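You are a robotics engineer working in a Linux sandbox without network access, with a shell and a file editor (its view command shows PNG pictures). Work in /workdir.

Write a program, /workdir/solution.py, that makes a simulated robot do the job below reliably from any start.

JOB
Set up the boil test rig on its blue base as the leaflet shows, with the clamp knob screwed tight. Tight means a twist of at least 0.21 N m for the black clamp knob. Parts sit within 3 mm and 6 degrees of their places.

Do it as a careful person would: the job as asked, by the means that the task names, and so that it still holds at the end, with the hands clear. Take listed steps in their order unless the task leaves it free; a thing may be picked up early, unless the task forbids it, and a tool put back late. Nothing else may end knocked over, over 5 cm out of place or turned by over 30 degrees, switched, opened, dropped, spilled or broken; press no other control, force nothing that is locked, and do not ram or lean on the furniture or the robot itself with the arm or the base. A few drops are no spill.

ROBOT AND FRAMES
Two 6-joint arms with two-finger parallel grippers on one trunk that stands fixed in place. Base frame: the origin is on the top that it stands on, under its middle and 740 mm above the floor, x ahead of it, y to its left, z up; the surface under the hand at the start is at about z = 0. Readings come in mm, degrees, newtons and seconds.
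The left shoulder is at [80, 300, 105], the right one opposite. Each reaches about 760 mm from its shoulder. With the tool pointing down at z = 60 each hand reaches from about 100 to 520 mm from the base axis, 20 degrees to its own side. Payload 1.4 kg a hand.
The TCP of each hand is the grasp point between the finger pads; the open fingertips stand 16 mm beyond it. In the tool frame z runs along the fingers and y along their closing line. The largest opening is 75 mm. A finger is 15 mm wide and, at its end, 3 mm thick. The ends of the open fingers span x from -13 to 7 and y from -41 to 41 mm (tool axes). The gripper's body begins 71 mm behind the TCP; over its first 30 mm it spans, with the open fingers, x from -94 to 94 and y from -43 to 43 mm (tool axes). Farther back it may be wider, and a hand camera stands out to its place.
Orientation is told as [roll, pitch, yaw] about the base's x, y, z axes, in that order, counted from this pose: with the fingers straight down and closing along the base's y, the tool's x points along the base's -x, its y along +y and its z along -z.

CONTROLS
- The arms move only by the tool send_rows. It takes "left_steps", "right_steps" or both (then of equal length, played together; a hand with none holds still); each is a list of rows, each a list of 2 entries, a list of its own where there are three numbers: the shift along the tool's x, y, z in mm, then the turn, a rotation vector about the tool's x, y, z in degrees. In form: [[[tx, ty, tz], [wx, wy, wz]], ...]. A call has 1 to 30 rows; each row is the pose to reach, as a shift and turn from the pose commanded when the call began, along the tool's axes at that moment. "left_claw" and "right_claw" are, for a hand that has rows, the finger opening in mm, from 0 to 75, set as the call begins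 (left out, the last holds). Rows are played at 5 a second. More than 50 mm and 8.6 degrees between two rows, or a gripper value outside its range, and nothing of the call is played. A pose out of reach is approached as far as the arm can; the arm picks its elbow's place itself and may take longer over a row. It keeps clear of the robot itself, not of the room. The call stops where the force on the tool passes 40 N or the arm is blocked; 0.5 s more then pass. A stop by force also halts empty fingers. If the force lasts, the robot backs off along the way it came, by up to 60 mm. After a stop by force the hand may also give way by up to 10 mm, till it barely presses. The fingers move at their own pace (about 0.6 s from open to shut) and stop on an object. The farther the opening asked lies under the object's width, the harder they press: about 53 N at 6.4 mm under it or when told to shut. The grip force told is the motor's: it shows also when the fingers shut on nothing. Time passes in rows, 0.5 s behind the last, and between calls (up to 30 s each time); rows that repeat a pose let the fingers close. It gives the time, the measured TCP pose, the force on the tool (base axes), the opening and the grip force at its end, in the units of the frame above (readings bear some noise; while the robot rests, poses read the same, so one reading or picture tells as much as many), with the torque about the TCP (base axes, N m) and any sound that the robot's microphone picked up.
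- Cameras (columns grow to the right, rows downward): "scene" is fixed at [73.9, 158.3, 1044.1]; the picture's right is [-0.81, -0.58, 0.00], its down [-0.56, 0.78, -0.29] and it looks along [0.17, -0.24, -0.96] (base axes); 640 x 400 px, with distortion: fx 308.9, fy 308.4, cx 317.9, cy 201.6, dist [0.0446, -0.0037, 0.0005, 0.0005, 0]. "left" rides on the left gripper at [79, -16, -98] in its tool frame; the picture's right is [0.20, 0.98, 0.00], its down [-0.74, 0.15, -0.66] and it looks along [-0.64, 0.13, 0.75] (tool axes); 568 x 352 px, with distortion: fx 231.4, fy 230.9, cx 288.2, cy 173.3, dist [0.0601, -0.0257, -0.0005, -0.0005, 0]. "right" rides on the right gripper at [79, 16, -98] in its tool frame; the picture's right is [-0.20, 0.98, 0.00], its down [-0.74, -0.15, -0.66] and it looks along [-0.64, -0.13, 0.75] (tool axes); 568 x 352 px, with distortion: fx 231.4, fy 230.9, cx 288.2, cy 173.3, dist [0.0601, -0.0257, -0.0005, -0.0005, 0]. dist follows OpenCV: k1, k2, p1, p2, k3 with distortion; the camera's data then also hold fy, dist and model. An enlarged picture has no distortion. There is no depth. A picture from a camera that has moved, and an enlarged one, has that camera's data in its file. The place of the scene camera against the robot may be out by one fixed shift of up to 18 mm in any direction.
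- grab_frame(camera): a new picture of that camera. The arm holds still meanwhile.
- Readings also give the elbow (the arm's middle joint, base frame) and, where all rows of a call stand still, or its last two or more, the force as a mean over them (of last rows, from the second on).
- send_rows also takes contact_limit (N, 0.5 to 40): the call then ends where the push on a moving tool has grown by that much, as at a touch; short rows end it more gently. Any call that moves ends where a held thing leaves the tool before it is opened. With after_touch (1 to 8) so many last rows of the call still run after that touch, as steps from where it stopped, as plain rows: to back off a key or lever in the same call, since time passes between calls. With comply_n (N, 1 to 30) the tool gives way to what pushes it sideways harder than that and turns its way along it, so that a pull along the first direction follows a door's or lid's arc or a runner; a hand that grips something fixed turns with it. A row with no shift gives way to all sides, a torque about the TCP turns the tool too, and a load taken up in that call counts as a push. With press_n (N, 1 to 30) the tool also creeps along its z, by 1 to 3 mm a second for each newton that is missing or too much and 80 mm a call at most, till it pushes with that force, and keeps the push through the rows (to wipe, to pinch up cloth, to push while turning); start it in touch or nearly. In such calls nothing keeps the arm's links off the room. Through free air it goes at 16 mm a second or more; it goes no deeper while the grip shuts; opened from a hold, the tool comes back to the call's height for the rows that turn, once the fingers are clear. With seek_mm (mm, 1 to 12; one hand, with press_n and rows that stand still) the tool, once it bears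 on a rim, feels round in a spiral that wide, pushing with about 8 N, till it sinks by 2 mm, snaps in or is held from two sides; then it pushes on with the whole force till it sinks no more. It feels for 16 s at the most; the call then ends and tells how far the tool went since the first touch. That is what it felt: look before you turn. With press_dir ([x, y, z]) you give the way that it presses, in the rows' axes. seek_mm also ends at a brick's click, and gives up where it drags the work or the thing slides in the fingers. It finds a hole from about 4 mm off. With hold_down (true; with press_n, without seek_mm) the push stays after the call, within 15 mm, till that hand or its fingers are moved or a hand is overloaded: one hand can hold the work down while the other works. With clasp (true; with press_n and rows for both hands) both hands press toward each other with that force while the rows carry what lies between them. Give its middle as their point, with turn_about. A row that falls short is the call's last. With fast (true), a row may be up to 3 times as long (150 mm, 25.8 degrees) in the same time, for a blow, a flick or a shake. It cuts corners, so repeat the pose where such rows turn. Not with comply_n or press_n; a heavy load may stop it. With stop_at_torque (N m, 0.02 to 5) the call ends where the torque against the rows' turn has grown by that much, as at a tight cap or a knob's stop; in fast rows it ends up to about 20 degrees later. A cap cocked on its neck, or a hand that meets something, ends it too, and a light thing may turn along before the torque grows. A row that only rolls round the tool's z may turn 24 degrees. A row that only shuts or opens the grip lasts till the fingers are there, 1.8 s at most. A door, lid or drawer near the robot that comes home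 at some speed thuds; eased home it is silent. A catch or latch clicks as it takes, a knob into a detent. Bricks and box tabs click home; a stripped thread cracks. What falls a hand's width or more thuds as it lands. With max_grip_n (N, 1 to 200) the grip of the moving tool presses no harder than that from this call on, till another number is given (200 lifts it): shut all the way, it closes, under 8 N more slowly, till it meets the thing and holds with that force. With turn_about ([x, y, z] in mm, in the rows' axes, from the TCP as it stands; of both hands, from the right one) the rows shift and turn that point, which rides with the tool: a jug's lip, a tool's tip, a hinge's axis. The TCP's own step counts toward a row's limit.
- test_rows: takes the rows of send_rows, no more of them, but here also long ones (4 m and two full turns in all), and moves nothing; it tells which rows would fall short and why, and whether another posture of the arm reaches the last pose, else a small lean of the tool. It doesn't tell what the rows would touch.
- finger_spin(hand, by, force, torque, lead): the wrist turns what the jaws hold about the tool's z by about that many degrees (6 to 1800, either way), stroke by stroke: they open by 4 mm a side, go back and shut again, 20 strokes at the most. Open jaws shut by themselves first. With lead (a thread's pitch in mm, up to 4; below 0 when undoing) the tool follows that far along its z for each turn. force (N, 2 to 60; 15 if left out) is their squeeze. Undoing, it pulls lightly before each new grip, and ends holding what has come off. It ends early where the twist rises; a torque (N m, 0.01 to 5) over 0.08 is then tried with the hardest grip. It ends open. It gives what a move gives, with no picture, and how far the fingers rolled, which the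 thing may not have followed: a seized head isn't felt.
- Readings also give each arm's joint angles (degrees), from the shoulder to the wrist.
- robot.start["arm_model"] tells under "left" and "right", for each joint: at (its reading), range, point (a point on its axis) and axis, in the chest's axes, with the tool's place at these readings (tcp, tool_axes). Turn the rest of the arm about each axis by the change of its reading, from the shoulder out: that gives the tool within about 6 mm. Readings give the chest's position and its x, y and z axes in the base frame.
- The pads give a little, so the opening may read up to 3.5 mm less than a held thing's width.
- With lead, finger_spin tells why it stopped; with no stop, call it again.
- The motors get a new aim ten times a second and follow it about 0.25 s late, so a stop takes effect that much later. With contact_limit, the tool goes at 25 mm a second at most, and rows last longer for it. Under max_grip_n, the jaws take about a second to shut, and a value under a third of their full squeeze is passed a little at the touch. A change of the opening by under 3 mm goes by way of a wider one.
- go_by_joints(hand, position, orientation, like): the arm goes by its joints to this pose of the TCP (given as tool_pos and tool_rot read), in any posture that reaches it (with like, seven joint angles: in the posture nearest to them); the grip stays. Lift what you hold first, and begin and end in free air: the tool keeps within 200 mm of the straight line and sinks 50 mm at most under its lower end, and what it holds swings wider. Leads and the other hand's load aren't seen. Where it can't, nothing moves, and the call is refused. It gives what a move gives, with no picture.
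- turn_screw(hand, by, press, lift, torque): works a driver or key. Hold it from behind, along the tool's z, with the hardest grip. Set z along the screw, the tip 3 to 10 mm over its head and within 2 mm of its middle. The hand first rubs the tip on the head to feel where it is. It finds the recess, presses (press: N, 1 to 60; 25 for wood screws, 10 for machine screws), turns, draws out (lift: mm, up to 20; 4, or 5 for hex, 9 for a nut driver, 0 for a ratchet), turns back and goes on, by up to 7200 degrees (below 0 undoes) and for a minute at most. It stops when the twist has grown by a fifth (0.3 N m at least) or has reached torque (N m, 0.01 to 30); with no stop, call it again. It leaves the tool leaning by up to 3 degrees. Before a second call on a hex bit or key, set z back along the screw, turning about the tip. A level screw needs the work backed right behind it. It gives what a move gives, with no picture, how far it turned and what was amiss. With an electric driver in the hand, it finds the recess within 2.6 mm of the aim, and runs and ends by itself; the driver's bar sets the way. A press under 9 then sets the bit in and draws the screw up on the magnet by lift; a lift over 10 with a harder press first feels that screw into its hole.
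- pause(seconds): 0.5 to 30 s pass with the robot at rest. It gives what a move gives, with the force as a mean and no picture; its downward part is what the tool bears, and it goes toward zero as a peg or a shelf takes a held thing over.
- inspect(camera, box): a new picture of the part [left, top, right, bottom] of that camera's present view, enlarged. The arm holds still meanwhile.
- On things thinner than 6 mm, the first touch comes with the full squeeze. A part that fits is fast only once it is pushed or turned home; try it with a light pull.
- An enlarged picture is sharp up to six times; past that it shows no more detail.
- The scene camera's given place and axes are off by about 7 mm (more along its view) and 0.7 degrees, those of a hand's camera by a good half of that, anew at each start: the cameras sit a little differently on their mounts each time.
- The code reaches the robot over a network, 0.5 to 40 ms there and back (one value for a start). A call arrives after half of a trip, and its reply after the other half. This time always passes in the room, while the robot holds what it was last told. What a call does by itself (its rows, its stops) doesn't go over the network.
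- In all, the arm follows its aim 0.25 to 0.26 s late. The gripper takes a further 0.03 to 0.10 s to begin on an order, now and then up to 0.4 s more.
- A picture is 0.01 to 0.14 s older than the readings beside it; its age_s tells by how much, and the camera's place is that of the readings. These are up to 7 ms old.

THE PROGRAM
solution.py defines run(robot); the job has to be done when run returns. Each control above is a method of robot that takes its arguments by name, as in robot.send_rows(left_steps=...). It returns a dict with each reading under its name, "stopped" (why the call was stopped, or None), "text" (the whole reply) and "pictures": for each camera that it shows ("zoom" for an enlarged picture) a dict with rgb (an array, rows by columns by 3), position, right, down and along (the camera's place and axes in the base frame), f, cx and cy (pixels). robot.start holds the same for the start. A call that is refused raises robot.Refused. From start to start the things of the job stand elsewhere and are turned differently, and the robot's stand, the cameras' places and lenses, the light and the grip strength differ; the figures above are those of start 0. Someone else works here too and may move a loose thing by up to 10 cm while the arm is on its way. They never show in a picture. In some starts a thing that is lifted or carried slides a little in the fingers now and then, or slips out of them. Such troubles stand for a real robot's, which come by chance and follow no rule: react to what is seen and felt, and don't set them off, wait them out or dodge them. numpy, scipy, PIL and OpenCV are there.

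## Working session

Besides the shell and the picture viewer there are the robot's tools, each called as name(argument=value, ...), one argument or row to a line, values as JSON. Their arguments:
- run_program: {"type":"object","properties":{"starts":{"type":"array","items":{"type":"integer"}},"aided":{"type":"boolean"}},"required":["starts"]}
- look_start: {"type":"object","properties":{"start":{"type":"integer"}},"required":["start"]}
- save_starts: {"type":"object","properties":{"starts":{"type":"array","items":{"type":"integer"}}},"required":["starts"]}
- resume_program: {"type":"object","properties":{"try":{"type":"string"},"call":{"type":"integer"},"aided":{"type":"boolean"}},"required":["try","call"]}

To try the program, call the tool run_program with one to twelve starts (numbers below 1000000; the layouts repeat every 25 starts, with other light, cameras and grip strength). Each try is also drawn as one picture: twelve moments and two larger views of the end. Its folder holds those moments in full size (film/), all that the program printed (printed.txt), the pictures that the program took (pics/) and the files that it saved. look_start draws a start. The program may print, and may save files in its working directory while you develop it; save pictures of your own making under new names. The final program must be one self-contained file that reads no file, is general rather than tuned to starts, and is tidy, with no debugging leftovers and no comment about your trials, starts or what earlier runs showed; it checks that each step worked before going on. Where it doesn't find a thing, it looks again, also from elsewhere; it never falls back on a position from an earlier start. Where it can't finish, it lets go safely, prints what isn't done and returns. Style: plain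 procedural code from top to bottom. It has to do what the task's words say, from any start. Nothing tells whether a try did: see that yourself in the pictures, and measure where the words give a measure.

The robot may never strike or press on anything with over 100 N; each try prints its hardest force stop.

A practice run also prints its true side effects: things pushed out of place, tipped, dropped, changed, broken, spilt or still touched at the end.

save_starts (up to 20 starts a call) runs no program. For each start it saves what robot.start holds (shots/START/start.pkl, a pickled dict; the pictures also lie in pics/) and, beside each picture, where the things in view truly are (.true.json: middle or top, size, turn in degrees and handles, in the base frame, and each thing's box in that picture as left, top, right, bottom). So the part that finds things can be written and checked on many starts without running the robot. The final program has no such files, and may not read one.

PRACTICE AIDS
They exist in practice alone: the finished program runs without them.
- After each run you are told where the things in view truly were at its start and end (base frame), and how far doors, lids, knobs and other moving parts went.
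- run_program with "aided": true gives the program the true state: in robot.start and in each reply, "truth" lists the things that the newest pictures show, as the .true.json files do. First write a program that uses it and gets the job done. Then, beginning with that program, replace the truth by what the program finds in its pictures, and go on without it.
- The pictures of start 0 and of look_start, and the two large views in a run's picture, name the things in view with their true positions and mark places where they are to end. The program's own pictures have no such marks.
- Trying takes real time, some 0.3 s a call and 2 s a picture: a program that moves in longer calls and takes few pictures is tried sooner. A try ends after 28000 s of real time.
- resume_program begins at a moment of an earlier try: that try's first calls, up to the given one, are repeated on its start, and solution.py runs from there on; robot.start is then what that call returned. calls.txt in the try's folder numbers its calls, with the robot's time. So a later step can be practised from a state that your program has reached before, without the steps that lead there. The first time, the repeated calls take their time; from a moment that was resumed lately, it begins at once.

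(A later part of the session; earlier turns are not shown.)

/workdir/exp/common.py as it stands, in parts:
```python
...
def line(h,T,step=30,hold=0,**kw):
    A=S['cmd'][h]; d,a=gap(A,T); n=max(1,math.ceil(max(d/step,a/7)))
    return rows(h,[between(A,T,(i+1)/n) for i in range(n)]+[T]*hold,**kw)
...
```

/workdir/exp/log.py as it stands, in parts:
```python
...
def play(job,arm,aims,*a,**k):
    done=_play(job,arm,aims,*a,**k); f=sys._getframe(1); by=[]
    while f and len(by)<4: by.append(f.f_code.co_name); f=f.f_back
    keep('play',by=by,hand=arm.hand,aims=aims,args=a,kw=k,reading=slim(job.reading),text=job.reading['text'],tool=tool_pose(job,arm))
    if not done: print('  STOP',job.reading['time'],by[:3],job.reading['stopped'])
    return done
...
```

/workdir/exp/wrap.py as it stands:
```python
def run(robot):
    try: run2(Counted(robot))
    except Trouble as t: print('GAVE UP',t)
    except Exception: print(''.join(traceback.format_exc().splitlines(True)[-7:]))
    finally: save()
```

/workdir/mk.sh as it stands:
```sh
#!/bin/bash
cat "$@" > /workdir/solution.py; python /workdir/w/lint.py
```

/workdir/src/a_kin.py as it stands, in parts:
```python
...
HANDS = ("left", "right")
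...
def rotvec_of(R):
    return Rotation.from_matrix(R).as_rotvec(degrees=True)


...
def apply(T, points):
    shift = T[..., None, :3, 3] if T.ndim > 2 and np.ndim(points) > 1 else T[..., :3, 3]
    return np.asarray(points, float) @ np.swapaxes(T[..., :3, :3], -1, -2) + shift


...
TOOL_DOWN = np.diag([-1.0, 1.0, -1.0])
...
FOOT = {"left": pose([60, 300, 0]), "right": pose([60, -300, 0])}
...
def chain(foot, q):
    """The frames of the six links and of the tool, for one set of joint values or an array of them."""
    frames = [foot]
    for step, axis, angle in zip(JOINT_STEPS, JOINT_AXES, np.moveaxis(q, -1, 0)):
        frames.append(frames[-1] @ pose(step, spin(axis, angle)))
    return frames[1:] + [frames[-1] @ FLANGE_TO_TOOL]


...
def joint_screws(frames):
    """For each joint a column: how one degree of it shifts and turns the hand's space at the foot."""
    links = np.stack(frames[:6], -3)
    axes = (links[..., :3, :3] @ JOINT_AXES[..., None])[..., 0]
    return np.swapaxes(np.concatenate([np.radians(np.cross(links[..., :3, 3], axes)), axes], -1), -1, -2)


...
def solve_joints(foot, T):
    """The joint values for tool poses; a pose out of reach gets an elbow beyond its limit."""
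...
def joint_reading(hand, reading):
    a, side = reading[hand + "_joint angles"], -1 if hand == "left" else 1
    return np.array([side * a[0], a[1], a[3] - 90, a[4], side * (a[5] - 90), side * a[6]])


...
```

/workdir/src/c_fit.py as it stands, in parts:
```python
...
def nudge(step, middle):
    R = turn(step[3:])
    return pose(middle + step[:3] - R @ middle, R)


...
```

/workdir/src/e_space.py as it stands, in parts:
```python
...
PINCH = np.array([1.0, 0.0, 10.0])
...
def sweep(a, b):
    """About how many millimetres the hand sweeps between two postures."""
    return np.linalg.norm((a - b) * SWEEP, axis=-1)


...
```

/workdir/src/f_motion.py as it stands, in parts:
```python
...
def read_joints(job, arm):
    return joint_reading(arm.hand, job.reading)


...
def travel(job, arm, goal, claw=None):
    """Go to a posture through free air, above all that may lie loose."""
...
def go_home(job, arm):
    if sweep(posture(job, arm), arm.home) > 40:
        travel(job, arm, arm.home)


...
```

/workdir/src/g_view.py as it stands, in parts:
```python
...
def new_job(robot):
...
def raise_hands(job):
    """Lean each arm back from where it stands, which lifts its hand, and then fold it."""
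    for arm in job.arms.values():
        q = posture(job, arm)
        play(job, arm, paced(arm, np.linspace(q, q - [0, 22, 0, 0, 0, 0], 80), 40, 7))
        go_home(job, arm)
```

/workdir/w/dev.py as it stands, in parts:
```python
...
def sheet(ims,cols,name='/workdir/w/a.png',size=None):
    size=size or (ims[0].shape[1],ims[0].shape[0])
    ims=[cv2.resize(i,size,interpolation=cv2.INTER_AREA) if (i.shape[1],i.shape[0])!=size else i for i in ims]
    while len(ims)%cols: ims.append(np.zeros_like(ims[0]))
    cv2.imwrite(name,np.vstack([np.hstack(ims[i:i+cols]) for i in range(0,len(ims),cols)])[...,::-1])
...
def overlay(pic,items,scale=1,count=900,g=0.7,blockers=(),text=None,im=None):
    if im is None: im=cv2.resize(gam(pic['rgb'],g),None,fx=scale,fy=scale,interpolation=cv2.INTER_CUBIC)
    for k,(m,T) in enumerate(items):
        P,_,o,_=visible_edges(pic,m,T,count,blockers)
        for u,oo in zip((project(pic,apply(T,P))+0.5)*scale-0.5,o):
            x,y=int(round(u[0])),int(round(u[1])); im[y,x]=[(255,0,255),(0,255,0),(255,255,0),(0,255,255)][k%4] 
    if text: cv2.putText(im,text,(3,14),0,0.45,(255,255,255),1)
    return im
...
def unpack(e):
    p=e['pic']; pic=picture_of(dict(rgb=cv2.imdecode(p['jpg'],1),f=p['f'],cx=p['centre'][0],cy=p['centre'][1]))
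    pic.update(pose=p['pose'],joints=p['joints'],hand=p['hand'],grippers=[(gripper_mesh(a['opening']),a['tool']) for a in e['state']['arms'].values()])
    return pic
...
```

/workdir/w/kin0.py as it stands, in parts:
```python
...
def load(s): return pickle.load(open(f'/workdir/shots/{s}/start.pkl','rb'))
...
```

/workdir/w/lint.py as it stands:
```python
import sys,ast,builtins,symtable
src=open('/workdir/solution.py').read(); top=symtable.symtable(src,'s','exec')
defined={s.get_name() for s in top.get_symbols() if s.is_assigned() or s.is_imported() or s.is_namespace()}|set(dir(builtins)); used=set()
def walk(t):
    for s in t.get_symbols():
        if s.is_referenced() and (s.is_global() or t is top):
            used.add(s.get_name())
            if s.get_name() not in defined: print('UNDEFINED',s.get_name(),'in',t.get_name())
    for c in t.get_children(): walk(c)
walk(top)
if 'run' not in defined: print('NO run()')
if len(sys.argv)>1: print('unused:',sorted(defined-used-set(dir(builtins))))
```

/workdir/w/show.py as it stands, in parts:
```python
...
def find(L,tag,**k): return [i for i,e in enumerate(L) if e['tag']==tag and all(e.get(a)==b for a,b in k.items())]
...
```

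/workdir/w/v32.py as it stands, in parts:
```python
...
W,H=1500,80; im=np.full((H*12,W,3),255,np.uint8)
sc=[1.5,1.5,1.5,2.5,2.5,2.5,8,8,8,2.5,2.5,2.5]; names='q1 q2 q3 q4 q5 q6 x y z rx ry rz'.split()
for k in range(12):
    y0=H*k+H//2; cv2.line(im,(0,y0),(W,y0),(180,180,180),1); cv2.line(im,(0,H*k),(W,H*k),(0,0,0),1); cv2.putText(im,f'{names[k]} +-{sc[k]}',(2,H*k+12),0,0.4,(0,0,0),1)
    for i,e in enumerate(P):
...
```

View /workdir/w/a.png

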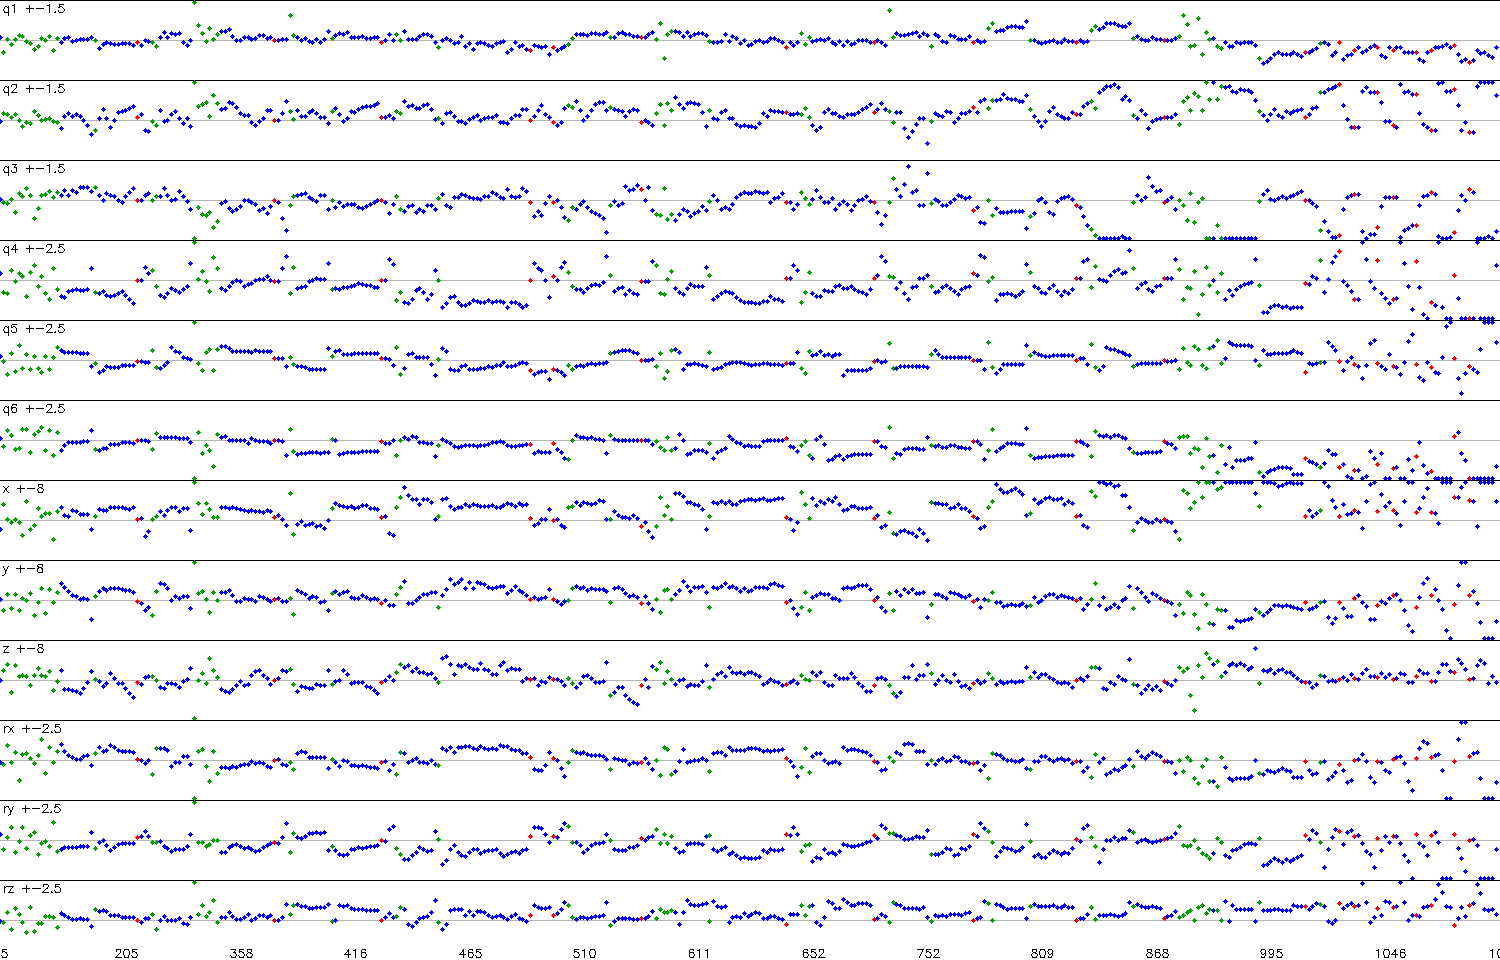

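```bash
cd /workdir/w; cat > v33.py <<'E'
exec(open('show.py').read())
from scipy.optimize import least_squares
for s in (4,6):
  L=load(30,s)
  for h in HANDS:
    P=[e for e in L if e['tag']=='play' and e['hand']==h and 'tighten' not in e['by']]
    stops=[i for i,e in enumerate(P) if 'mean' in e['text'] and 'seconds' in e['text'] or e['reading'].get('stopped')]
    t=np.array([e['reading']['time'] for e in P]); Q=np.array([e['aims'][-1] for e in P]); R=np.array([joint_reading(h,e['reading']) for e in P])
    print(s,h,len(P),[round(t[i]) for i in stops])
    A=chain(FOOT[h],Q)[-1]
    for k in np.array_split(np.arange(len(P)),max(1,len(P)//70)):
        k=np.array([i for i in k if P[i]['by'][0]!='relax' and 'let_go' not in P[i]['by']])
        def f(x): return ((solve_joints(FOOT[h],nudge(x,np.array([310,0,120.]))@A[k])-R[k])/np.array([.2,.25,.3,.7,.55,.55])).ravel()
        r=least_squares(f,np.zeros(6),loss='soft_l1',diff_step=None,x_scale=1)
        print('   t%5.0f-%5.0f'%(t[k[0]],t[k[-1]]),r.x,'rms',np.sqrt((r.fun.reshape(-1,6)**2).mean(0)),'rms0',np.sqrt((f(np.zeros(6))**2).mean()).round(2))
E
python v33.py; grep STOP ../runs/030_start[346]/printed.txt
```

```text
4 left 217 []
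   t    2-  317 [-0.44 -0.19  0.68 -0.09  0.02 -0.02] rms [0.68 0.93 1.   1.12 0.8  1.  ] rms0 0.95
   t  325-  593 [-0.66  0.33  0.55  0.08  0.   -0.04] rms [0.65 0.69 1.01 1.15 0.86 0.93] rms0 0.95
   t  616-  955 [-1.73 -0.04 -0.37 -0.1   0.3  -0.07] rms [1.02 0.9  1.   0.96 0.79 1.  ] rms0 1.01
4 right 366 []
   t    5-  416 [ 0.08 -0.49  0.16 -0.11 -0.06  0.17] rms [0.8  1.   1.37 1.05 0.93 1.  ] rms0 1.1
   t  417-  576 [-0.36 -1.13  0.55 -0.17  0.07  0.06] rms [0.71 1.13 1.23 1.01 0.63 0.82] rms0 1.1
   t  578-  736 [-1.02 -0.29  0.24 -0.07  0.13  0.1 ] rms [0.55 1.18 1.42 1.13 0.62 0.89] rms0 1.06
   t  737-  881 [-0.77 -1.    0.47 -0.15  0.06  0.13] rms [0.87 1.03 1.21 1.1  1.29 1.25] rms0 1.19
   t  886-  972 [-3.   -3.02 -0.51 -0.52  0.51  0.04] rms [0.47 1.06 1.24 1.02 0.96 0.95] rms0 1.1
6 left 200 []
   t    2-  572 [ 0.51 -0.1   1.    0.16 -0.53 -0.43] rms [0.83 1.36 1.43 1.04 0.92 1.16] rms0 1.42
   t  573-  999 [ 1.39 -0.71  1.36  0.06 -0.74 -0.5 ] rms [8.11 8.45 9.69 2.67 1.11 2.77] rms0 6.44
6 right 346 []
   t    5-  404 [-0.44 -0.68 -0.06 -0.05  0.17 -0.23] rms [ 5.01 13.73  2.86  1.06  2.36 13.03] rms0 8.18
   t  409-  545 [-0.43 -0.94  0.42  0.07  0.2  -0.4 ] rms [0.67 0.86 1.04 1.15 0.78 0.67] rms0 1.23
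   t  567-  785 [-0.42 -0.86  0.79 -0.02  0.19 -0.55] rms [0.71 1.09 1.05 1.01 0.88 0.79] rms0 1.26
   t  794- 1014 [-2.1   1.07  1.8   0.3   0.19 -0.46] rms [0.99 1.23 1.76 1.07 0.99 1.15] rms0 2.5
../runs/030_start6/printed.txt:222 s burner r 2.4   STOP 244.2 ['travel', 'seat', 'deliver'] None
../runs/030_start6/printed.txt:839 s probe arm r 10.1 regrip879 s probe arm l 1.8   STOP 900.5 ['travel', 'seat', 'deliver'] None
```

```bash
cd /workdir/w; python - <<'E' | cut -c1-200 | head -90
exec(open('show.py').read())
L=load(30,6)
i0=[i for i,e in enumerate(L) if e['tag']=='play' and 'tighten' in e['by']][0]
for i in range(i0,len(L)):
    e=L[i]
    if e['tag']=='play':
        h=e['hand']; r=e['reading']; q=joint_reading(h,r); A=chain(FOOT[h],e['aims'][-1])[-1]; M=chain(FOOT[h],q)[-1]
        print(i,'%.0f'%r['time'],e['by'][0][:5],e['by'][1][:6],h[0],'p',np.round(apply(e['tool'],PINCH),1),'lead',np.round(apply(A,PINCH)-apply(M,PINCH),1),'F',r[h+'_wrist_force'],'T',r[h+'_torque'],'w',r[h+'_grip_width'])
    elif e['tag']=='trim': print(i,'  trim',e['hand'],'%.2f %.2f'%(e['share'],e['in_view']),e['off'])
    elif e['tag']=='knob': print(i,'  knob',e['pose'][:3,3],'%.2f'%e['share'])
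E
```

```text
1446 1017 trave go_hom l p [286.5 297.9 273.7] lead [-6.3  2.2 -1.7] F [-1.2, -0.7, 0.3] T [-0.01, -0.02, -0.02] w 9.8
1447 1021 trave tighte r p [ 308.7 -187.9  226.5] lead [ 1.8 -0.6  0.9] F [1.7, -0.3, 0.5] T [0.01, -0.02, -0.02] w 45.1
1448 1025 trave take_v l p [201.7 -42.8 254.6] lead [-1.2 -1.   0.7] F [0.8, 0.9, 1.2] T [0.07, 0.0, 0.02] w 9.8
1449 1026 follo glide r p [ 309.7 -189.   212.8] lead [ 8.7 -0.3  0.8] F [0.1, 0.2, 0.8] T [-0.05, 0.06, -0.01] w 45.1
1452   trim left 0.70 0.50 [-2.8  -1.46  1.45 -0.01  0.22 -0.18]
1455   trim right 0.67 0.36 [-1.24 -0.75 -0.11 -0.76  0.16 -0.5 ]
1456   knob [ 310.66 -188.74  198.46] 0.72
1457 1027 follo glide r p [ 311.2 -186.7  203.3] lead [ 7.1 -3.9 -0.5] F [2.3, -0.6, 0.8] T [0.04, 0.01, 0.02] w 45.1
1458 1028 follo glide r p [ 309.9 -187.7  201.4] lead [ 4.2 -5.1 -0.1] F [-1.3, 0.7, -1.3] T [0.05, -0.05, 0.02] w 45.1
1459 1030 set_c tighte r p [ 311.6 -188.9  201.7] lead [ 2.5 -4.  -0.3] F [0.9, -0.4, 0.1] T [-0.12, -0.14, 0.03] w 30.4
1460 1030 relax tighte r p [ 310.9 -188.3  201.8] lead [ 0.6 -0.6  0. ] F [3.9, -5.2, 3.7] T [0.04, 0.46, 0.02] w 30.4
1461 1033 follo trace r p [ 309.6 -188.5  200.9] lead [ 3.2 -1.9  0.4] F [4.3, -0.8, -0.6] T [0.34, 0.04, 0.05] w 30.4
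1463 1036 follo trace r p [ 308.3 -189.1  201.2] lead [ 1.2 -3.5 -0. ] F [4.7, -5.4, -1.2] T [0.39, 0.0, 0.04] w 30.3
1465 1037 follo trace r p [ 308.1 -188.9  201.3] lead [ 1.3 -3.6  1.1] F [4.9, -5.6, -0.6] T [0.34, 0.11, 0.08] w 30.3
1467 1038 relax tighte r p [ 306.  -189.2  200.9] lead [2.  0.3 0.2] F [5.0, -6.2, -1.8] T [0.16, 0.09, 0.05] w 30.3
1468 1040 set_c tighte r p [ 306.4 -189.8  201.1] lead [1.6 1.  0. ] F [-0.4, 0.8, 0.7] T [-0.01, 0.03, -0.01] w 45.2
1469 1044 follo trace r p [ 304.8 -185.   199.2] lead [-2.1 -0.4  1.5] F [-1.2, 0.2, -1.9] T [-0.04, -0.04, -0.04] w 45.2
1470 1045 follo glide r p [ 304.9 -187.2  201.8] lead [ 3.8 -1.3  2.2] F [-0.6, 0.3, 0.0] T [-0.03, -0.01, 0.0] w 45.2
1471 1046 follo glide r p [ 311.1 -187.5  203.2] lead [ 7.7 -4.2  0.7] F [-1.8, 0.1, -1.7] T [0.04, 0.03, 0.02] w 45.2
1472 1047 set_c tighte r p [ 309.  -187.4  203.1] lead [ 9.9 -4.4  0.7] F [0.0, 2.0, -0.3] T [-0.07, 0.01, 0.03] w 30.7
1473 1047 relax tighte r p [ 307.2 -186.2  202.7] lead [ 1.7 -1.2  0.5] F [3.7, -2.8, 3.0] T [-0.1, 0.34, 0.06] w 30.7
1474 1050 follo trace r p [ 305.2 -188.6  201.8] lead [ 5.4 -0.4  1.4] F [3.0, -0.4, 0.7] T [0.03, 0.12, 0.04] w 30.7
1476 1053 follo trace r p [ 304.5 -191.   201.7] lead [ 2.8 -0.6  0.5] F [4.4, -5.8, -0.2] T [0.38, 0.03, 0.02] w 30.8
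1478 1054 follo trace r p [ 303.4 -192.   201.8] lead [3.7 0.3 1.3] F [3.8, -8.1, -2.8] T [0.48, -0.06, 0.02] w 30.8
1480 1055 relax tighte r p [ 301.2 -192.9  201.5] lead [2.1 1.  0.2] F [5.0, -4.6, 0.0] T [0.04, 0.14, -0.01] w 30.8
1481 1057 set_c tighte r p [ 301.9 -193.2  201.4] lead [1.5 1.3 0.3] F [-0.2, 0.6, -0.9] T [0.01, 0.03, 0.02] w 45.1
1482 1060 follo trace r p [ 298.4 -184.9  201.1] lead [-1.3  0.1  1.5] F [-0.8, 1.6, -1.2] T [-0.02, -0.02, -0.02] w 45.1
1483 1062 follo glide r p [ 305.6 -186.1  202.5] lead [ 4.  -2.2  1.1] F [-1.2, 2.1, -1.7] T [-0.03, 0.01, -0.02] w 45.1
1484 1062 follo glide r p [ 308.5 -187.5  203.1] lead [ 9.3 -5.5 -0.7] F [0.7, -0.1, 2.2] T [0.01, 0.02, 0.02] w 45.0
1485 1063 set_c tighte r p [ 302.5 -186.2  202.8] lead [15.3 -6.8 -0.6] F [-5.4, 3.4, 0.6] T [0.03, -0.26, -0.03] w 30.3
1486 1064 relax tighte r p [ 300.9 -184.5  202.1] lead [ 1.6 -1.6  0.7] F [1.9, -0.8, 0.4] T [0.01, 0.08, 0.05] w 30.3
1487 1067 follo trace r p [ 301.9 -188.2  200.7] lead [2.4 0.6 2. ] F [5.5, 0.0, 0.2] T [-0.15, 0.05, 0.03] w 30.4
1489 1069 follo trace r p [ 296.4 -194.   200. ] lead [4.9 3.8 1.4] F [4.5, -6.2, 0.5] T [0.26, 0.16, 0.04] w 30.4
1491 1071 follo trace r p [ 294.4 -195.2  200.7] lead [6.8 4.7 1.5] F [2.2, -7.6, -4.2] T [0.32, -0.18, 0.04] w 30.4
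1493 1072 relax tighte r p [ 292.7 -196.1  200.9] lead [ 1.7  1.  -0.3] F [4.5, -6.3, -1.3] T [0.36, 0.06, 0.06] w 30.4
1494 1074 set_c tighte r p [ 292.9 -197.6  200.9] lead [ 1.5  2.5 -0.4] F [-0.4, -0.1, 0.6] T [0.0, -0.04, 0.01] w 45.1
1495 1077 follo trace r p [ 286.5 -184.4  198.4] lead [-0.9  0.1  1.6] F [-1.7, 1.1, -1.5] T [-0.02, 0.0, 0.0] w 45.1
1498   trim left 0.29 0.52 [ 0. -0.  0.  0.  0.  0.]
1501   trim right 0.34 0.57 [0. 0. 0. 0. 0. 0.]
1502   knob [ 309.35 -188.99  198.46] 0.15
1503 1079 follo glide r p [ 296.2 -186.6  200.7] lead [17.5 -2.1  3.3] F [-3.6, -0.2, 0.9] T [-0.08, -0.02, 0.02] w 45.4
1504 1079 follo glide r p [ 297.5 -186.3  201. ] lead [29.8 -6.8  3.1] F [-8.7, 0.5, -1.2] T [0.04, -0.02, 0.02] w 45.4
1505 1080 set_c tighte r p [ 294.1 -184.   202.3] lead [33.2 -9.   1.6] F [-10.1, 1.4, -0.6] T [0.07, -0.05, -0.01] w 30.4
1506 1081 relax tighte r p [ 289.3 -183.   200.9] lead [ 4.8 -1.   1.5] F [0.1, -0.5, 2.6] T [-0.27, -0.2, 0.08] w 30.4
1507 1084 follo trace r p [ 290.9 -186.7  200.9] lead [4.7 3.1 4.5] F [5.0, 0.7, -2.3] T [-0.32, -0.02, 0.06] w 30.3
1509 1087 follo trace r p [ 285.7 -194.1  199.9] lead [ 6.9 10.1  3.5] F [2.3, -6.3, 0.1] T [-0.02, -0.18, 0.08] w 29.9
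1511 1088 follo trace r p [ 281.6 -195.5  201.2] lead [11.2 11.9  2.1] F [2.0, -8.2, -3.7] T [0.11, -0.23, 0.05] w 29.9
1513 1089 relax tighte r p [ 277.3 -196.4  200.8] lead [4.3 1.  0.2] F [5.3, -4.3, 0.2] T [0.11, -0.02, 0.02] w 29.9
1514 1091 set_c tighte r p [ 277.6 -197.3  200.7] lead [3.9 1.9 0.3] F [-0.4, -0.7, -0.5] T [-0.02, 0.02, -0.01] w 45.0
1515 1095 follo trace r p [ 271.2 -182.3  195.2] lead [-1.5 -0.6  3.2] F [-0.4, 1.0, -0.9] T [-0.01, -0.03, -0.04] w 45.0
1516 1096 follo glide r p [ 281.1 -184.5  200.2] lead [32.  -4.9  4.1] F [-6.9, 2.9, -4.3] T [0.01, -0.05, -0.04] w 45.6
1517 1097 follo glide r p [ 295.1 -184.2  204.2] lead [ 46.7 -12.3   3.3] F [-9.1, 3.7, 2.2] T [-0.04, 0.13, -0.02] w 45.6
1518 1098 set_c tighte r p [ 301.9 -182.   208.8] lead [ 39.7 -14.6  -1. ] F [-9.3, 1.6, 2.8] T [0.0, 0.09, -0.1] w 27.1
1519 1100 set_c tighte r p [ 304.9 -183.6  207.5] lead [ 36.7 -13.1   0.5] F [-7.5, 1.3, 2.1] T [0.03, 0.05, -0.06] w 45.7
1520 1101 follo glide r p [ 332.5 -192.2  232.9] lead [ 4.  -4.7 -0.6] F [-1.5, 0.0, -0.9] T [0.04, 0.01, 0.0] w 45.0
```

```bash
cd /workdir/w; cat > v34.py <<'E'
exec(open('show.py').read())
run,s,h=int(sys.argv[1]),int(sys.argv[2]),sys.argv[3]
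L=load(run,s)
P=[e for e in L if e['tag']=='play' and e['hand']==h]
t=np.array([e['reading']['time'] for e in P]); Q=np.array([e['aims'][-1] for e in P]); R=np.array([joint_reading(h,e['reading']) for e in P])
fr=chain(FOOT[h],R); S=joint_screws(fr); p=fr[-1][:,:3,3]
F=np.array([e['reading'][h+'_wrist_force'] for e in P]); M=np.array([e['reading'][h+'_torque'] for e in P])
M0=M+np.cross(p/1000,F)
tau=np.einsum('nij,ni->nj',np.degrees(S[:,:3])/1000,F)+np.einsum('nij,ni->nj',S[:,3:],M0)
k=(t<t[-1]*0.7)&(np.abs(Q-R).max(1)<4)
g=[]
for j in range(6):
    a=np.polyfit(tau[k,j],(Q-R)[k,j],1); g.append(a[0]); print(j,a,'sd',(Q-R)[k,j].std().round(3),'res',((Q-R)[k,j]-np.polyval(a,tau[k,j])).std().round(3),'tau sd',tau[k,j].std().round(3))
g=-np.degrees(1/np.array([80,80,80,10,10,10.])) if len(sys.argv)>4 else np.array(g); print(g)
C=R+tau*g
A=chain(FOOT[h],Q)[-1]; FK=chain(FOOT[h],C)[-1]
D=np.hstack([Q-C,A[:,:3,3]-FK[:,:3,3],rotvec_of(A[:,:3,:3]@np.swapaxes(FK[:,:3,:3],1,2))])
W,H=1500,80; im=np.full((H*12,W,3),255,np.uint8)
sc=[1.5,1.5,1.5,2.5,2.5,2.5,8,8,8,2.5,2.5,2.5]; names='q1 q2 q3 q4 q5 q6 x y z rx ry rz'.split()
for k in range(12):
    y0=H*k+H//2; cv2.line(im,(0,y0),(W,y0),(180,180,180),1); cv2.line(im,(0,H*k),(W,H*k),(0,0,0),1); cv2.putText(im,f'{names[k]} +-{sc[k]}',(2,H*k+12),0,0.4,(0,0,0),1)
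    for i,e in enumerate(P):
        c=(0,0,255) if e['by'][0]=='relax' else (0,160,0) if e['by'][0]=='travel' else (255,0,0)
        cv2.circle(im,(int(i*W/len(P)),int(y0-np.clip(D[i,k]/sc[k],-1,1)*(H/2-2))),2,c,-1)
for i in range(0,len(P),30): cv2.putText(im,'%d'%t[i],(int(i*W/len(P)),H*12-3),0,0.4,(0,0,0),1)
cv2.imwrite('a.png',im)
E
python v34.py 30 4 right;python v34.py 30 6 right
```

```text
0 [-0.11  0.02] sd 0.156 res 0.152 tau sd 0.309
1 [-0.04  0.05] sd 0.3 res 0.298 tau sd 0.709
2 [-0.22 -0.02] sd 0.391 res 0.352 tau sd 0.773
3 [ 0.75 -0.43] sd 0.733 res 0.661 tau sd 0.425
4 [-0.51  0.02] sd 0.427 res 0.423 tau sd 0.107
5 [-2.64  0.23] sd 0.489 res 0.454 tau sd 0.069
[-0.11 -0.04 -0.22  0.75 -0.51 -2.64]
0 [0.11 0.02] sd 0.221 res 0.219 tau sd 0.224
1 [-0.15  0.15] sd 0.295 res 0.281 tau sd 0.596
2 [-0.1 -0.1] sd 0.361 res 0.354 tau sd 0.691
3 [ 0.53 -0.43] sd 0.75 res 0.729 tau sd 0.324
4 [-0.48 -0.09] sd 0.501 res 0.498 tau sd 0.106
5 [-2.88 -0.36] sd 0.457 res 0.428 tau sd 0.056
[ 0.11 -0.15 -0.1   0.53 -0.48 -2.88]
```

View /workdir/w/a.png

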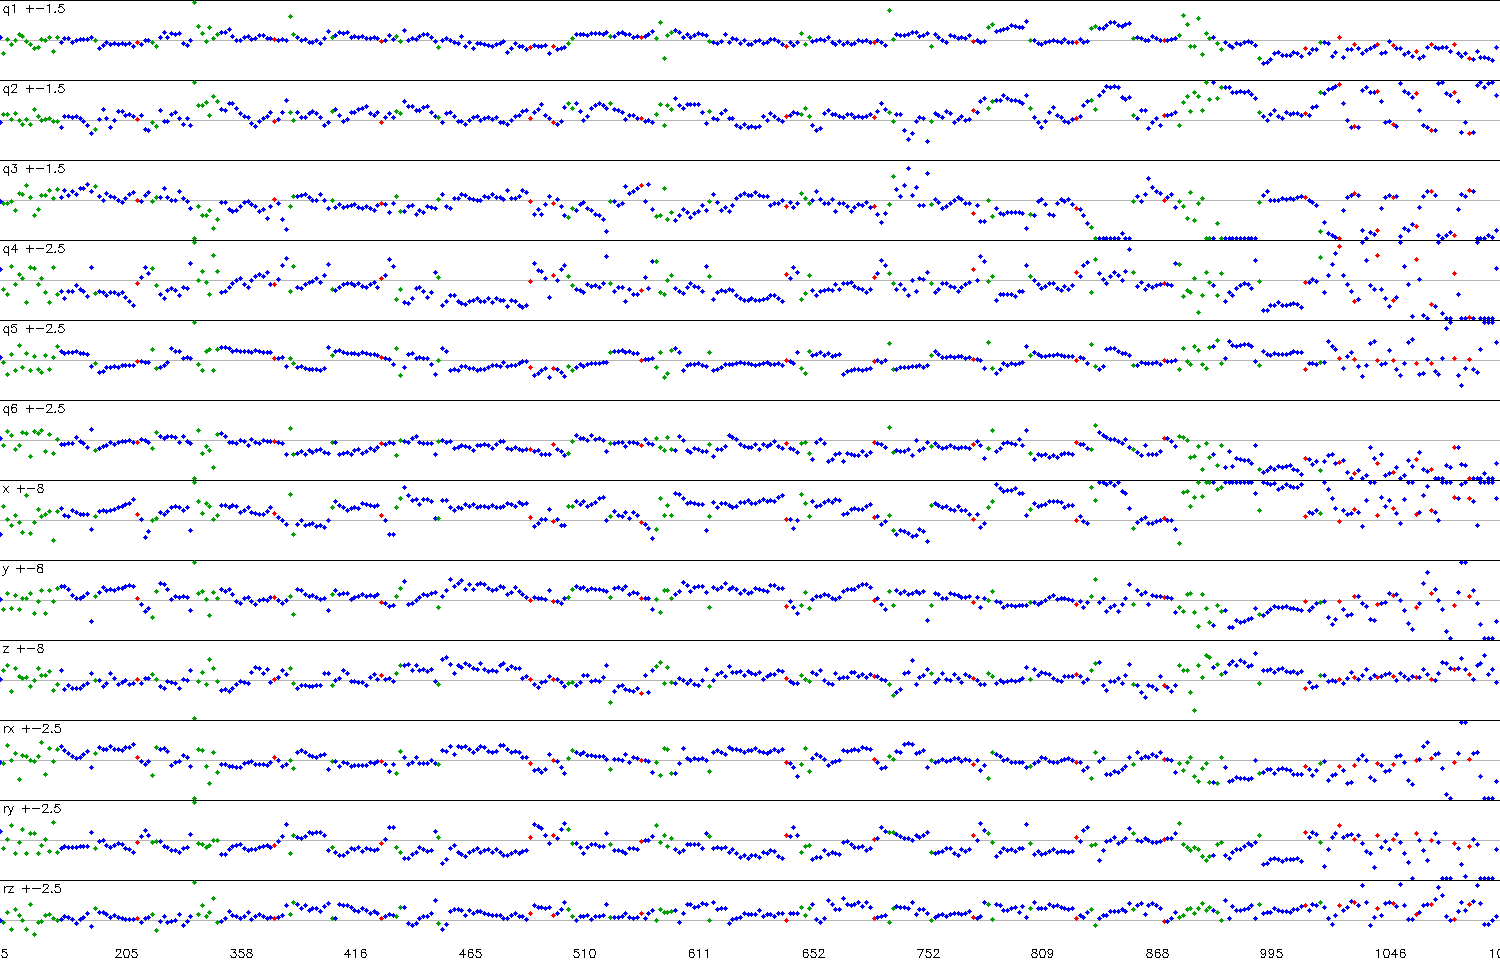

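```bash
cd /workdir; cat > exp/e16.py <<'E'
def anchor(job, arm):
    T = chain(FOOT[arm.hand], arm.aim)[-1]
    job.reading = job.robot.go_by_joints(hand=arm.hand, position=T[:3, 3].tolist(),
        orientation=Rotation.from_matrix(T[:3, :3] @ TOOL_DOWN).as_euler("xyz", degrees=True).tolist(), like=job.reading[arm.hand + "_joint angles"])
def centre(job,arm):
    a=arm.aim.copy(); out=[]
    for s in (1,-1,1,-1):
        play(job,arm,np.array([a+s*np.array([1,1,1,2.5,2.5,2.5]),a,a])); out.append(a-read_joints(job,arm))
    return np.mean(out,0)
def run2(robot):
    job=new_job(robot); raise_hands(job)
    for h in HANDS:
        arm=job.arms[h]; sg=1 if h=='left' else -1
        for k,q in enumerate([arm.home,(0,25,-30,60,0,0),(-sg*20,10,-15,70,30,60),(sg*10,30,-50,40,-40,-90),(0,-10,0,85,10,100)]):
            q=np.array(q,float)
            try: travel(job,arm,q+[0.5,0,0,0,0,0])
            except Trouble as t: print(t); continue
            c0=centre(job,arm)
            if k%2: arm.aim=arm.aim+np.array([.5,-.5,.5,1,-1,1])
            t0=job.reading['time']; r0=read_joints(job,arm)
            try: anchor(job,arm)
            except robot.Refused as e: print('refused',str(e)[:200]); continue
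            if k==1 and h=='left': print(job.reading['text'][:400])
            print(h,k,'dt %.1f'%(job.reading['time']-t0),'moved',read_joints(job,arm)-r0,'before',c0,end=' '); print('after',centre(job,arm))
        go_home(job,arm)
E
./mk.sh src/[a-j]_*.py exp/log.py exp/wrap.py exp/e16.py
```

```text
(no output)
```

run_program(
  starts=[6],
)

```text
start 6: the program ran to its end; ended at 155 s after 108 calls; force stops 0; side effects: none; picture: runs/031_start6/film.png
truly, at the start (base frame, mm): round heat tile middle [56.0, 102.0, 7.0], turned 94.0 degrees; brass test burner middle [186.0, -201.0, 18.0], turned 145.0 degrees; white wick roll middle [120.0, -129.0, 15.0], turned 103.0 degrees; copper simmer ring middle [158.0, 29.0, 6.0], turned -146.0 degrees; black spacer middle [478.0, -230.0, 39.0], turned -91.0 degrees; black spacer middle [455.0, -340.0, 39.0], turned -21.0 degrees; red pot ring middle [341.0, -310.0, 19.0], turned 67.0 degrees; small test pot middle [253.0, 284.0, 30.0], turned 172.0 degrees; cork lid middle [141.0, 204.0, 9.0], turned 96.0 degrees; orange probe bung middle [200.0, -404.0, 18.0], turned 144.0 degrees; green probe arm middle [434.0, -536.0, 15.0], turned 66.0 degrees; dial thermometer middle [159.0, -463.0, 21.0], turned -77.0 degrees; draft screen middle [425.0, 55.0, 54.0], turned -90.0 degrees; draft screen middle [425.0, 180.0, 54.0], turned -90.0 degrees; black clamp knob middle [470.0, -386.0, 20.0], turned -9.0 degrees; blue rig base middle [314.0, -120.0, 102.0], turned -90.0 degrees
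truly, at the end (base frame, mm): round heat tile middle [56.0, 102.0, 7.0], turned 94.0 degrees; brass test burner middle [186.0, -201.0, 18.0], turned 145.0 degrees; white wick roll middle [120.0, -129.0, 15.0], turned 103.0 degrees; copper simmer ring middle [158.0, 29.0, 6.0], turned -146.0 degrees; black spacer middle [478.0, -230.0, 39.0], turned -91.0 degrees; black spacer middle [455.0, -340.0, 39.0], turned -21.0 degrees; red pot ring middle [341.0, -310.0, 19.0], turned 67.0 degrees; small test pot middle [253.0, 284.0, 30.0], turned 172.0 degrees; cork lid middle [141.0, 204.0, 9.0], turned 96.0 degrees; green probe arm middle [434.0, -536.0, 15.0], turned 66.0 degrees; dial thermometer middle [159.0, -463.0, 21.0], turned -77.0 degrees; draft screen middle [425.0, 55.0, 54.0], turned -90.0 degrees; draft screen middle [425.0, 180.0, 54.0], turned -90.0 degrees; black clamp knob middle [470.0, -386.0, 20.0], turned -9.0 degrees; blue rig base middle [314.0, -120.0, 102.0], turned -90.0 degrees; boil test rig board middle [344.0, -120.0, 25.0], turned -90.0 degrees
left 0 dt 0.8 moved [-0.3 -0.1  0.2  0.   0.   0. ] before [-0.27  0.01  0.   -0.04 -0.12  0.05] after [-0.27  0.01 -0.17  0.11 -0.22 -0.05]
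time: 26.4
left_tool_pos: [530.5, 310.4, 213.3]
left_tool_rot: [0.9, -36.3, 0.5]
left_wrist_force: [-2.7, -0.1, -1.6]
left_torque: [-0.05, -0.03, 0.01]
left_grip_width: 75.1
left_grip_force: 0.0
left_joint angles: [-1.0, 23.9, 0.0, 59.7, 60.0, 90.6, -0.4]
left_elbow: [185.7, 301.2, 349.7]
right_tool_pos: [271.3, -317.0, 282.6]
right_tool_rot: [0.5, -48.5, -5.2]
right_wrist_force: [-0.7, -0.6, 0.9]
left 1 dt 0.7 moved [ 0.7  0.2 -0.8  1.5 -0.1  1. ] before [ 0.12  0.23 -0.57  0.26  0.05  0.02] after [-0.08 -0.07 -0.27  0.13 -0.1  -0.1 ]
left 2 dt 0.8 moved [ 0.1 -0.1  0.4  0.   0.1  0. ] before [-0.2  -0.23  0.34 -0.31 -0.15 -0.1 ] after [ 0.05  0.1  -0.24  0.16  0.08  0.08]
left 3 dt 0.7 moved [ 0.3  0.3 -1.2  2.   0.2  0.8] before [ 0.2  -0.11  0.54 -0.1   0.25 -0.35] after [ 0.55  0.04  0.56  0.07  0.37 -0.42]
left 4 dt 0.7 moved [0.2 0.  0.3 0.  0.1 0.2] before [ 0.05 -0.02  0.03 -0.02 -0.02  0.  ] after [ 0.05  0.15 -0.24  0.05 -0.07  0.03]
right 0 dt 0.8 moved [0.1 0.2 0.  0.  0.  0. ] before [-0.13  0.04  0.08 -0.24 -0.25 -0.05] after [-0.15  0.21 -0.2  -0.04 -0.1  -0.  ]
right 1 dt 0.7 moved [ 0.5 -0.4  1.1  0.5 -0.2  0.6] before [ 0.05  0.1  -0.17  0.06 -0.03  0.05] after [ 0.15 -0.12  0.38 -0.22  0.    0.13]
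right 2 dt 0.8 moved [0.  0.  0.2 0.  0.1 0. ] before [ 0.02  0.15 -0.29  0.16  0.03  0.23] after [-0.18  0.22 -0.34  0.06 -0.02 -0.12]
right 3 dt 0.7 moved [ 0.4 -0.2  0.6  0.6 -0.3  1.1] before [ 0.05 -0.08  0.14 -0.25 -0.13  0.18] after [-0.08  0.09 -0.41  0.1  -0.05  0.  ]
right 4 dt 0.7 moved [0.  0.  0.  0.  0.  0.1] before [-0.03 -0.07  0.06 -0.1  -0.07  0.03] after [-0.18  0.08 -0.04 -0.12 -0.17 -0.1 ]
```

```bash
cd /workdir; python - <<'E'
import json,glob
for s in (0,3,12):
    for f in glob.glob(f'/workdir/shots/{s}/**/*scene*.true.json',recursive=True):
        d=json.load(open(f))
        for t in (d if isinstance(d,list) else d.get('things',d)):
            if 'thermo' in str(t) or (s==0 and ('probe arm' in str(t) or 'screen' in str(t))): print(s,t)
E
cat runs/030_start3/printed.txt | tail -22; cd w; python - <<'E'
exec(open('show.py').read())
for s in (4,6):
    L=load(30,s)
    v=np.array([sweep(e['aims'][-1],joint_reading(e['hand'],e['reading'])) for e in L if e['tag']=='play' and e['by'][0]=='travel'])
    print(s,len(v),np.percentile(v,[10,50,75,90,95,99]))
E
```

```text
0 {'name': 'green probe arm', 'centre': [81.0, -434.0, 10.0], 'size': [110.0, 23.0, 20.0], 'yaw': 146.0, 'tilt': 0, 'foot_top_z': [0.0, 20.0], 'box': [408, 148, 421, 171]}
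0 {'name': 'dial thermometer', 'centre': [187.0, -318.0, 30.0], 'size': [42.0, 42.0, 88.0], 'yaw': 59.0, 'tilt': 90, 'foot_top_z': [5.0, 54.0], 'box': [359, 149, 375, 173]}
0 {'name': 'draft screen', 'centre': [425.0, 55.0, 54.0], 'size': [92.0, 2.0, 90.0], 'yaw': -90.0, 'tilt': 2, 'foot_top_z': [9.0, 99.0], 'box': [238, 189, 261, 217]}
0 {'name': 'draft screen', 'centre': [425.0, 180.0, 54.0], 'size': [92.0, 2.0, 90.0], 'yaw': -90.0, 'tilt': 2, 'foot_top_z': [9.0, 99.0], 'box': [211, 218, 238, 247]}
3 {'name': 'dial thermometer', 'centre': [479.0, -204.0, 21.0], 'size': [42.0, 42.0, 88.0], 'yaw': -13.0, 'tilt': 90, 'foot_top_z': [0.0, 42.0], 'box': [500, 268, 521, 291]}
12 {'name': 'dial thermometer', 'centre': [140.0, -429.0, 12.0], 'size': [42.0, 42.0, 88.0], 'yaw': 126.0, 'tilt': 76, 'foot_top_z': [-23.0, 47.0], 'box': [320, 304, 343, 341]}
707 s probe arm l 1.8   ! the probe arm has slid in the fingers
   left 0.1/0 2   seen 0.56 0.89 misfit 1.9 [-0.1 -0.1 -4.7  0.1  7.   0.1]
  ! the probe arm sits askew
769 s probe arm r 0.4    left 1.4/0 2   seen 0.59 0.92 misfit 1.9 [ 0.2 -0.1 -3.6  0.2  6.8  0.2]
  ! the probe arm sits askew
801 s probe arm r 0.4    held up at 3.0/0
   left 1.2/0 2   seen 0.53 0.94 misfit 2.6 [-0.4  2.6 -1.8 -0.3  5.3  2.9]
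  ! the probe arm sits askew
838 s probe arm r 0.4    left 0.5/0 2   seen 0.54 1.00 misfit 1.7 [ 0.1  1.4 -2.9 -0.8  6.   1.5]
871 s knob r 0.8    held up at 6.1/0
   left -1.4/0 2   seen 0.63 1.00 misfit 0.5 [ 0.2 -1.1 -1.3  0.9  1.1]
916 s strokes of 105 left cost 4.6
   tight after 23 strokes, height 183.7 [0.23 0.22 0.31 0.28 0.34 0.4  0.48]
1350 s thermometer r 2.2    left -1.6/0 2   seen 0.60 0.73 misfit 3.5 [ 4.2 -4.2 -2.2 -2.  -2.9]
  ! the thermometer sits askew
1397 s thermometer l 0.4    left -1.1/0 2   seen 0.62 0.65 misfit 1.4 [-2.3  0.5 -6.2  1.5  1.3]
  ! the thermometer sits askew
1429 s thermometer l 0.4    left -0.5/0 2   seen 0.66 0.68 misfit 1.2 [-2.1 -0.4 -5.4 -1.8  1.7]
1458 s draft screen l 2.1    left -0.2/0 2   seen 0.75 0.76 misfit 0.4 [-0.5 -0.2  0.7 -0.  -0.1 -0.2]
1504 s draft screen l 4.1    left -0.4/0 2   seen 0.77 0.74 misfit 1.2 [-1.9 -0.6  0.8 -0.  -0.1 -0. ]
  ! the draft screen sits askew
1547 s draft screen l 0.2    left -0.5/0 2   seen 0.82 0.50 misfit 1.2 [-1.  -1.8  0.3  2.2  0.1 -0.1]
4 116 [3.42 4.51 5.59 6.55 7.19 8.91]
6 123 [  3.88   6.1    7.96  11.29  13.79 205.4 ]
```

View /workdir/runs/030_start3/film.png

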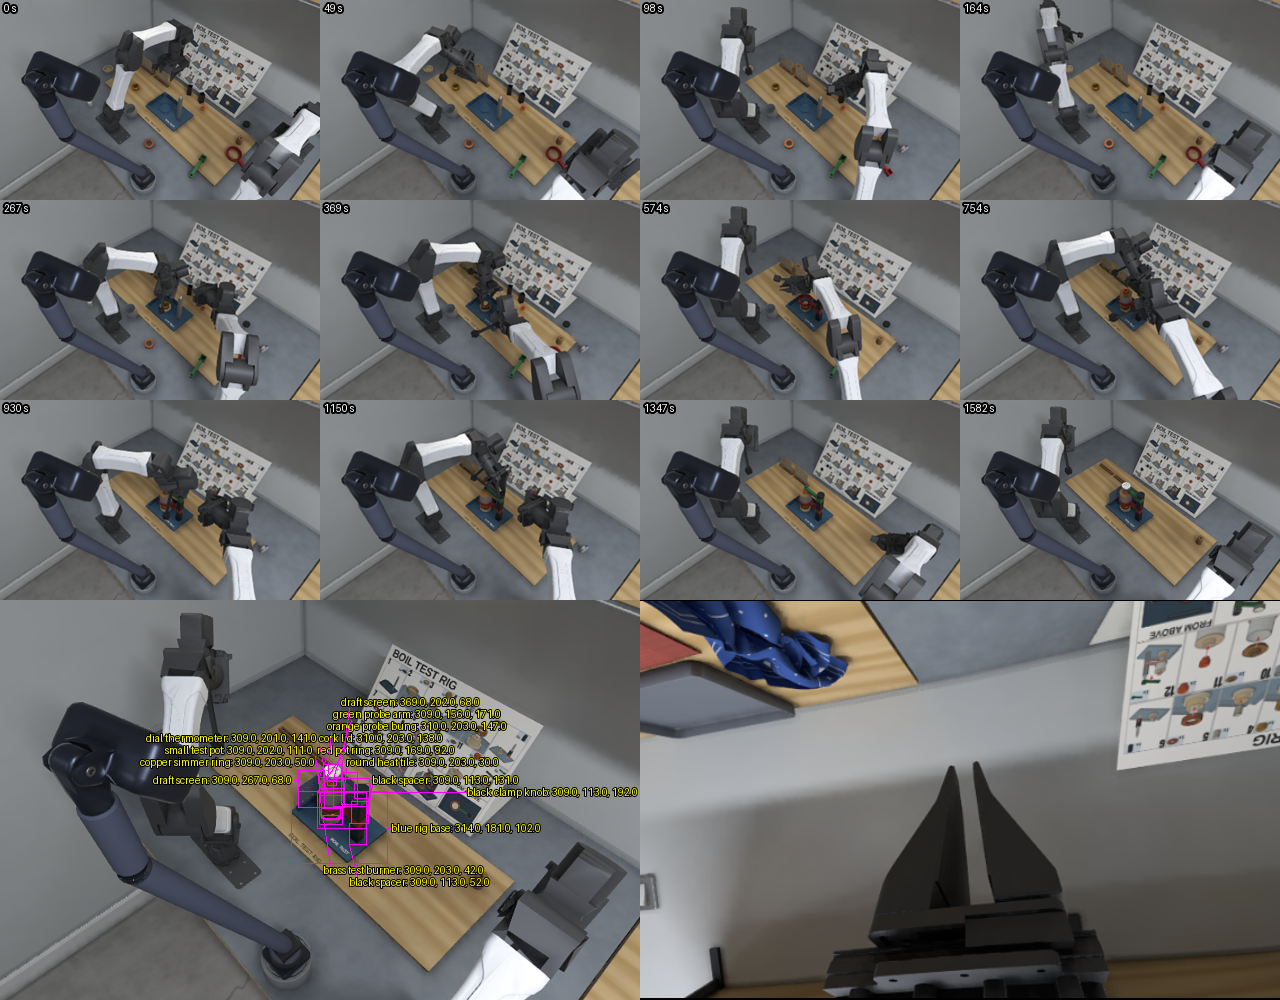

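```bash
cd /workdir/w; python - <<'E'
exec(open('show.py').read())
L=load(30,4)
I=find(L,'seated',kind='probe arm'); print(I,[L[i]['ns'] for i in I])
ims=[]
for i in I[:3]:
    for n in L[i]['ns']:
        pic=unpack(L[n]); ims.append(overlay(pic,[],1.3,g=0.6))
sheet(ims,2)
E
grep -n "def unpack" -A6 dev.py; grep -n "^K=" dev.py
```

```text
[1224, 1289, 1354, 1440, 1505, 1591] [[1213, 1221], [1278, 1286], [1343, 1351], [1429, 1437], [1494, 1502], [1580, 1588]]
75:def unpack(e):
76-    p=e['pic']; pic=picture_of(dict(rgb=cv2.imdecode(p['jpg'],1),f=p['f'],cx=p['centre'][0],cy=p['centre'][1]))
77-    pic.update(pose=p['pose'],joints=p['joints'],hand=p['hand'],grippers=[(gripper_mesh(a['opening']),a['tool']) for a in e['state']['arms'].values()])
78-    return pic
79-class Fake:
80-    """kinematic stand-in"""
81-    def __init__(s,n):
131:K={k.name:k for k in [BASE,LEAFLET]+PARTS}
```

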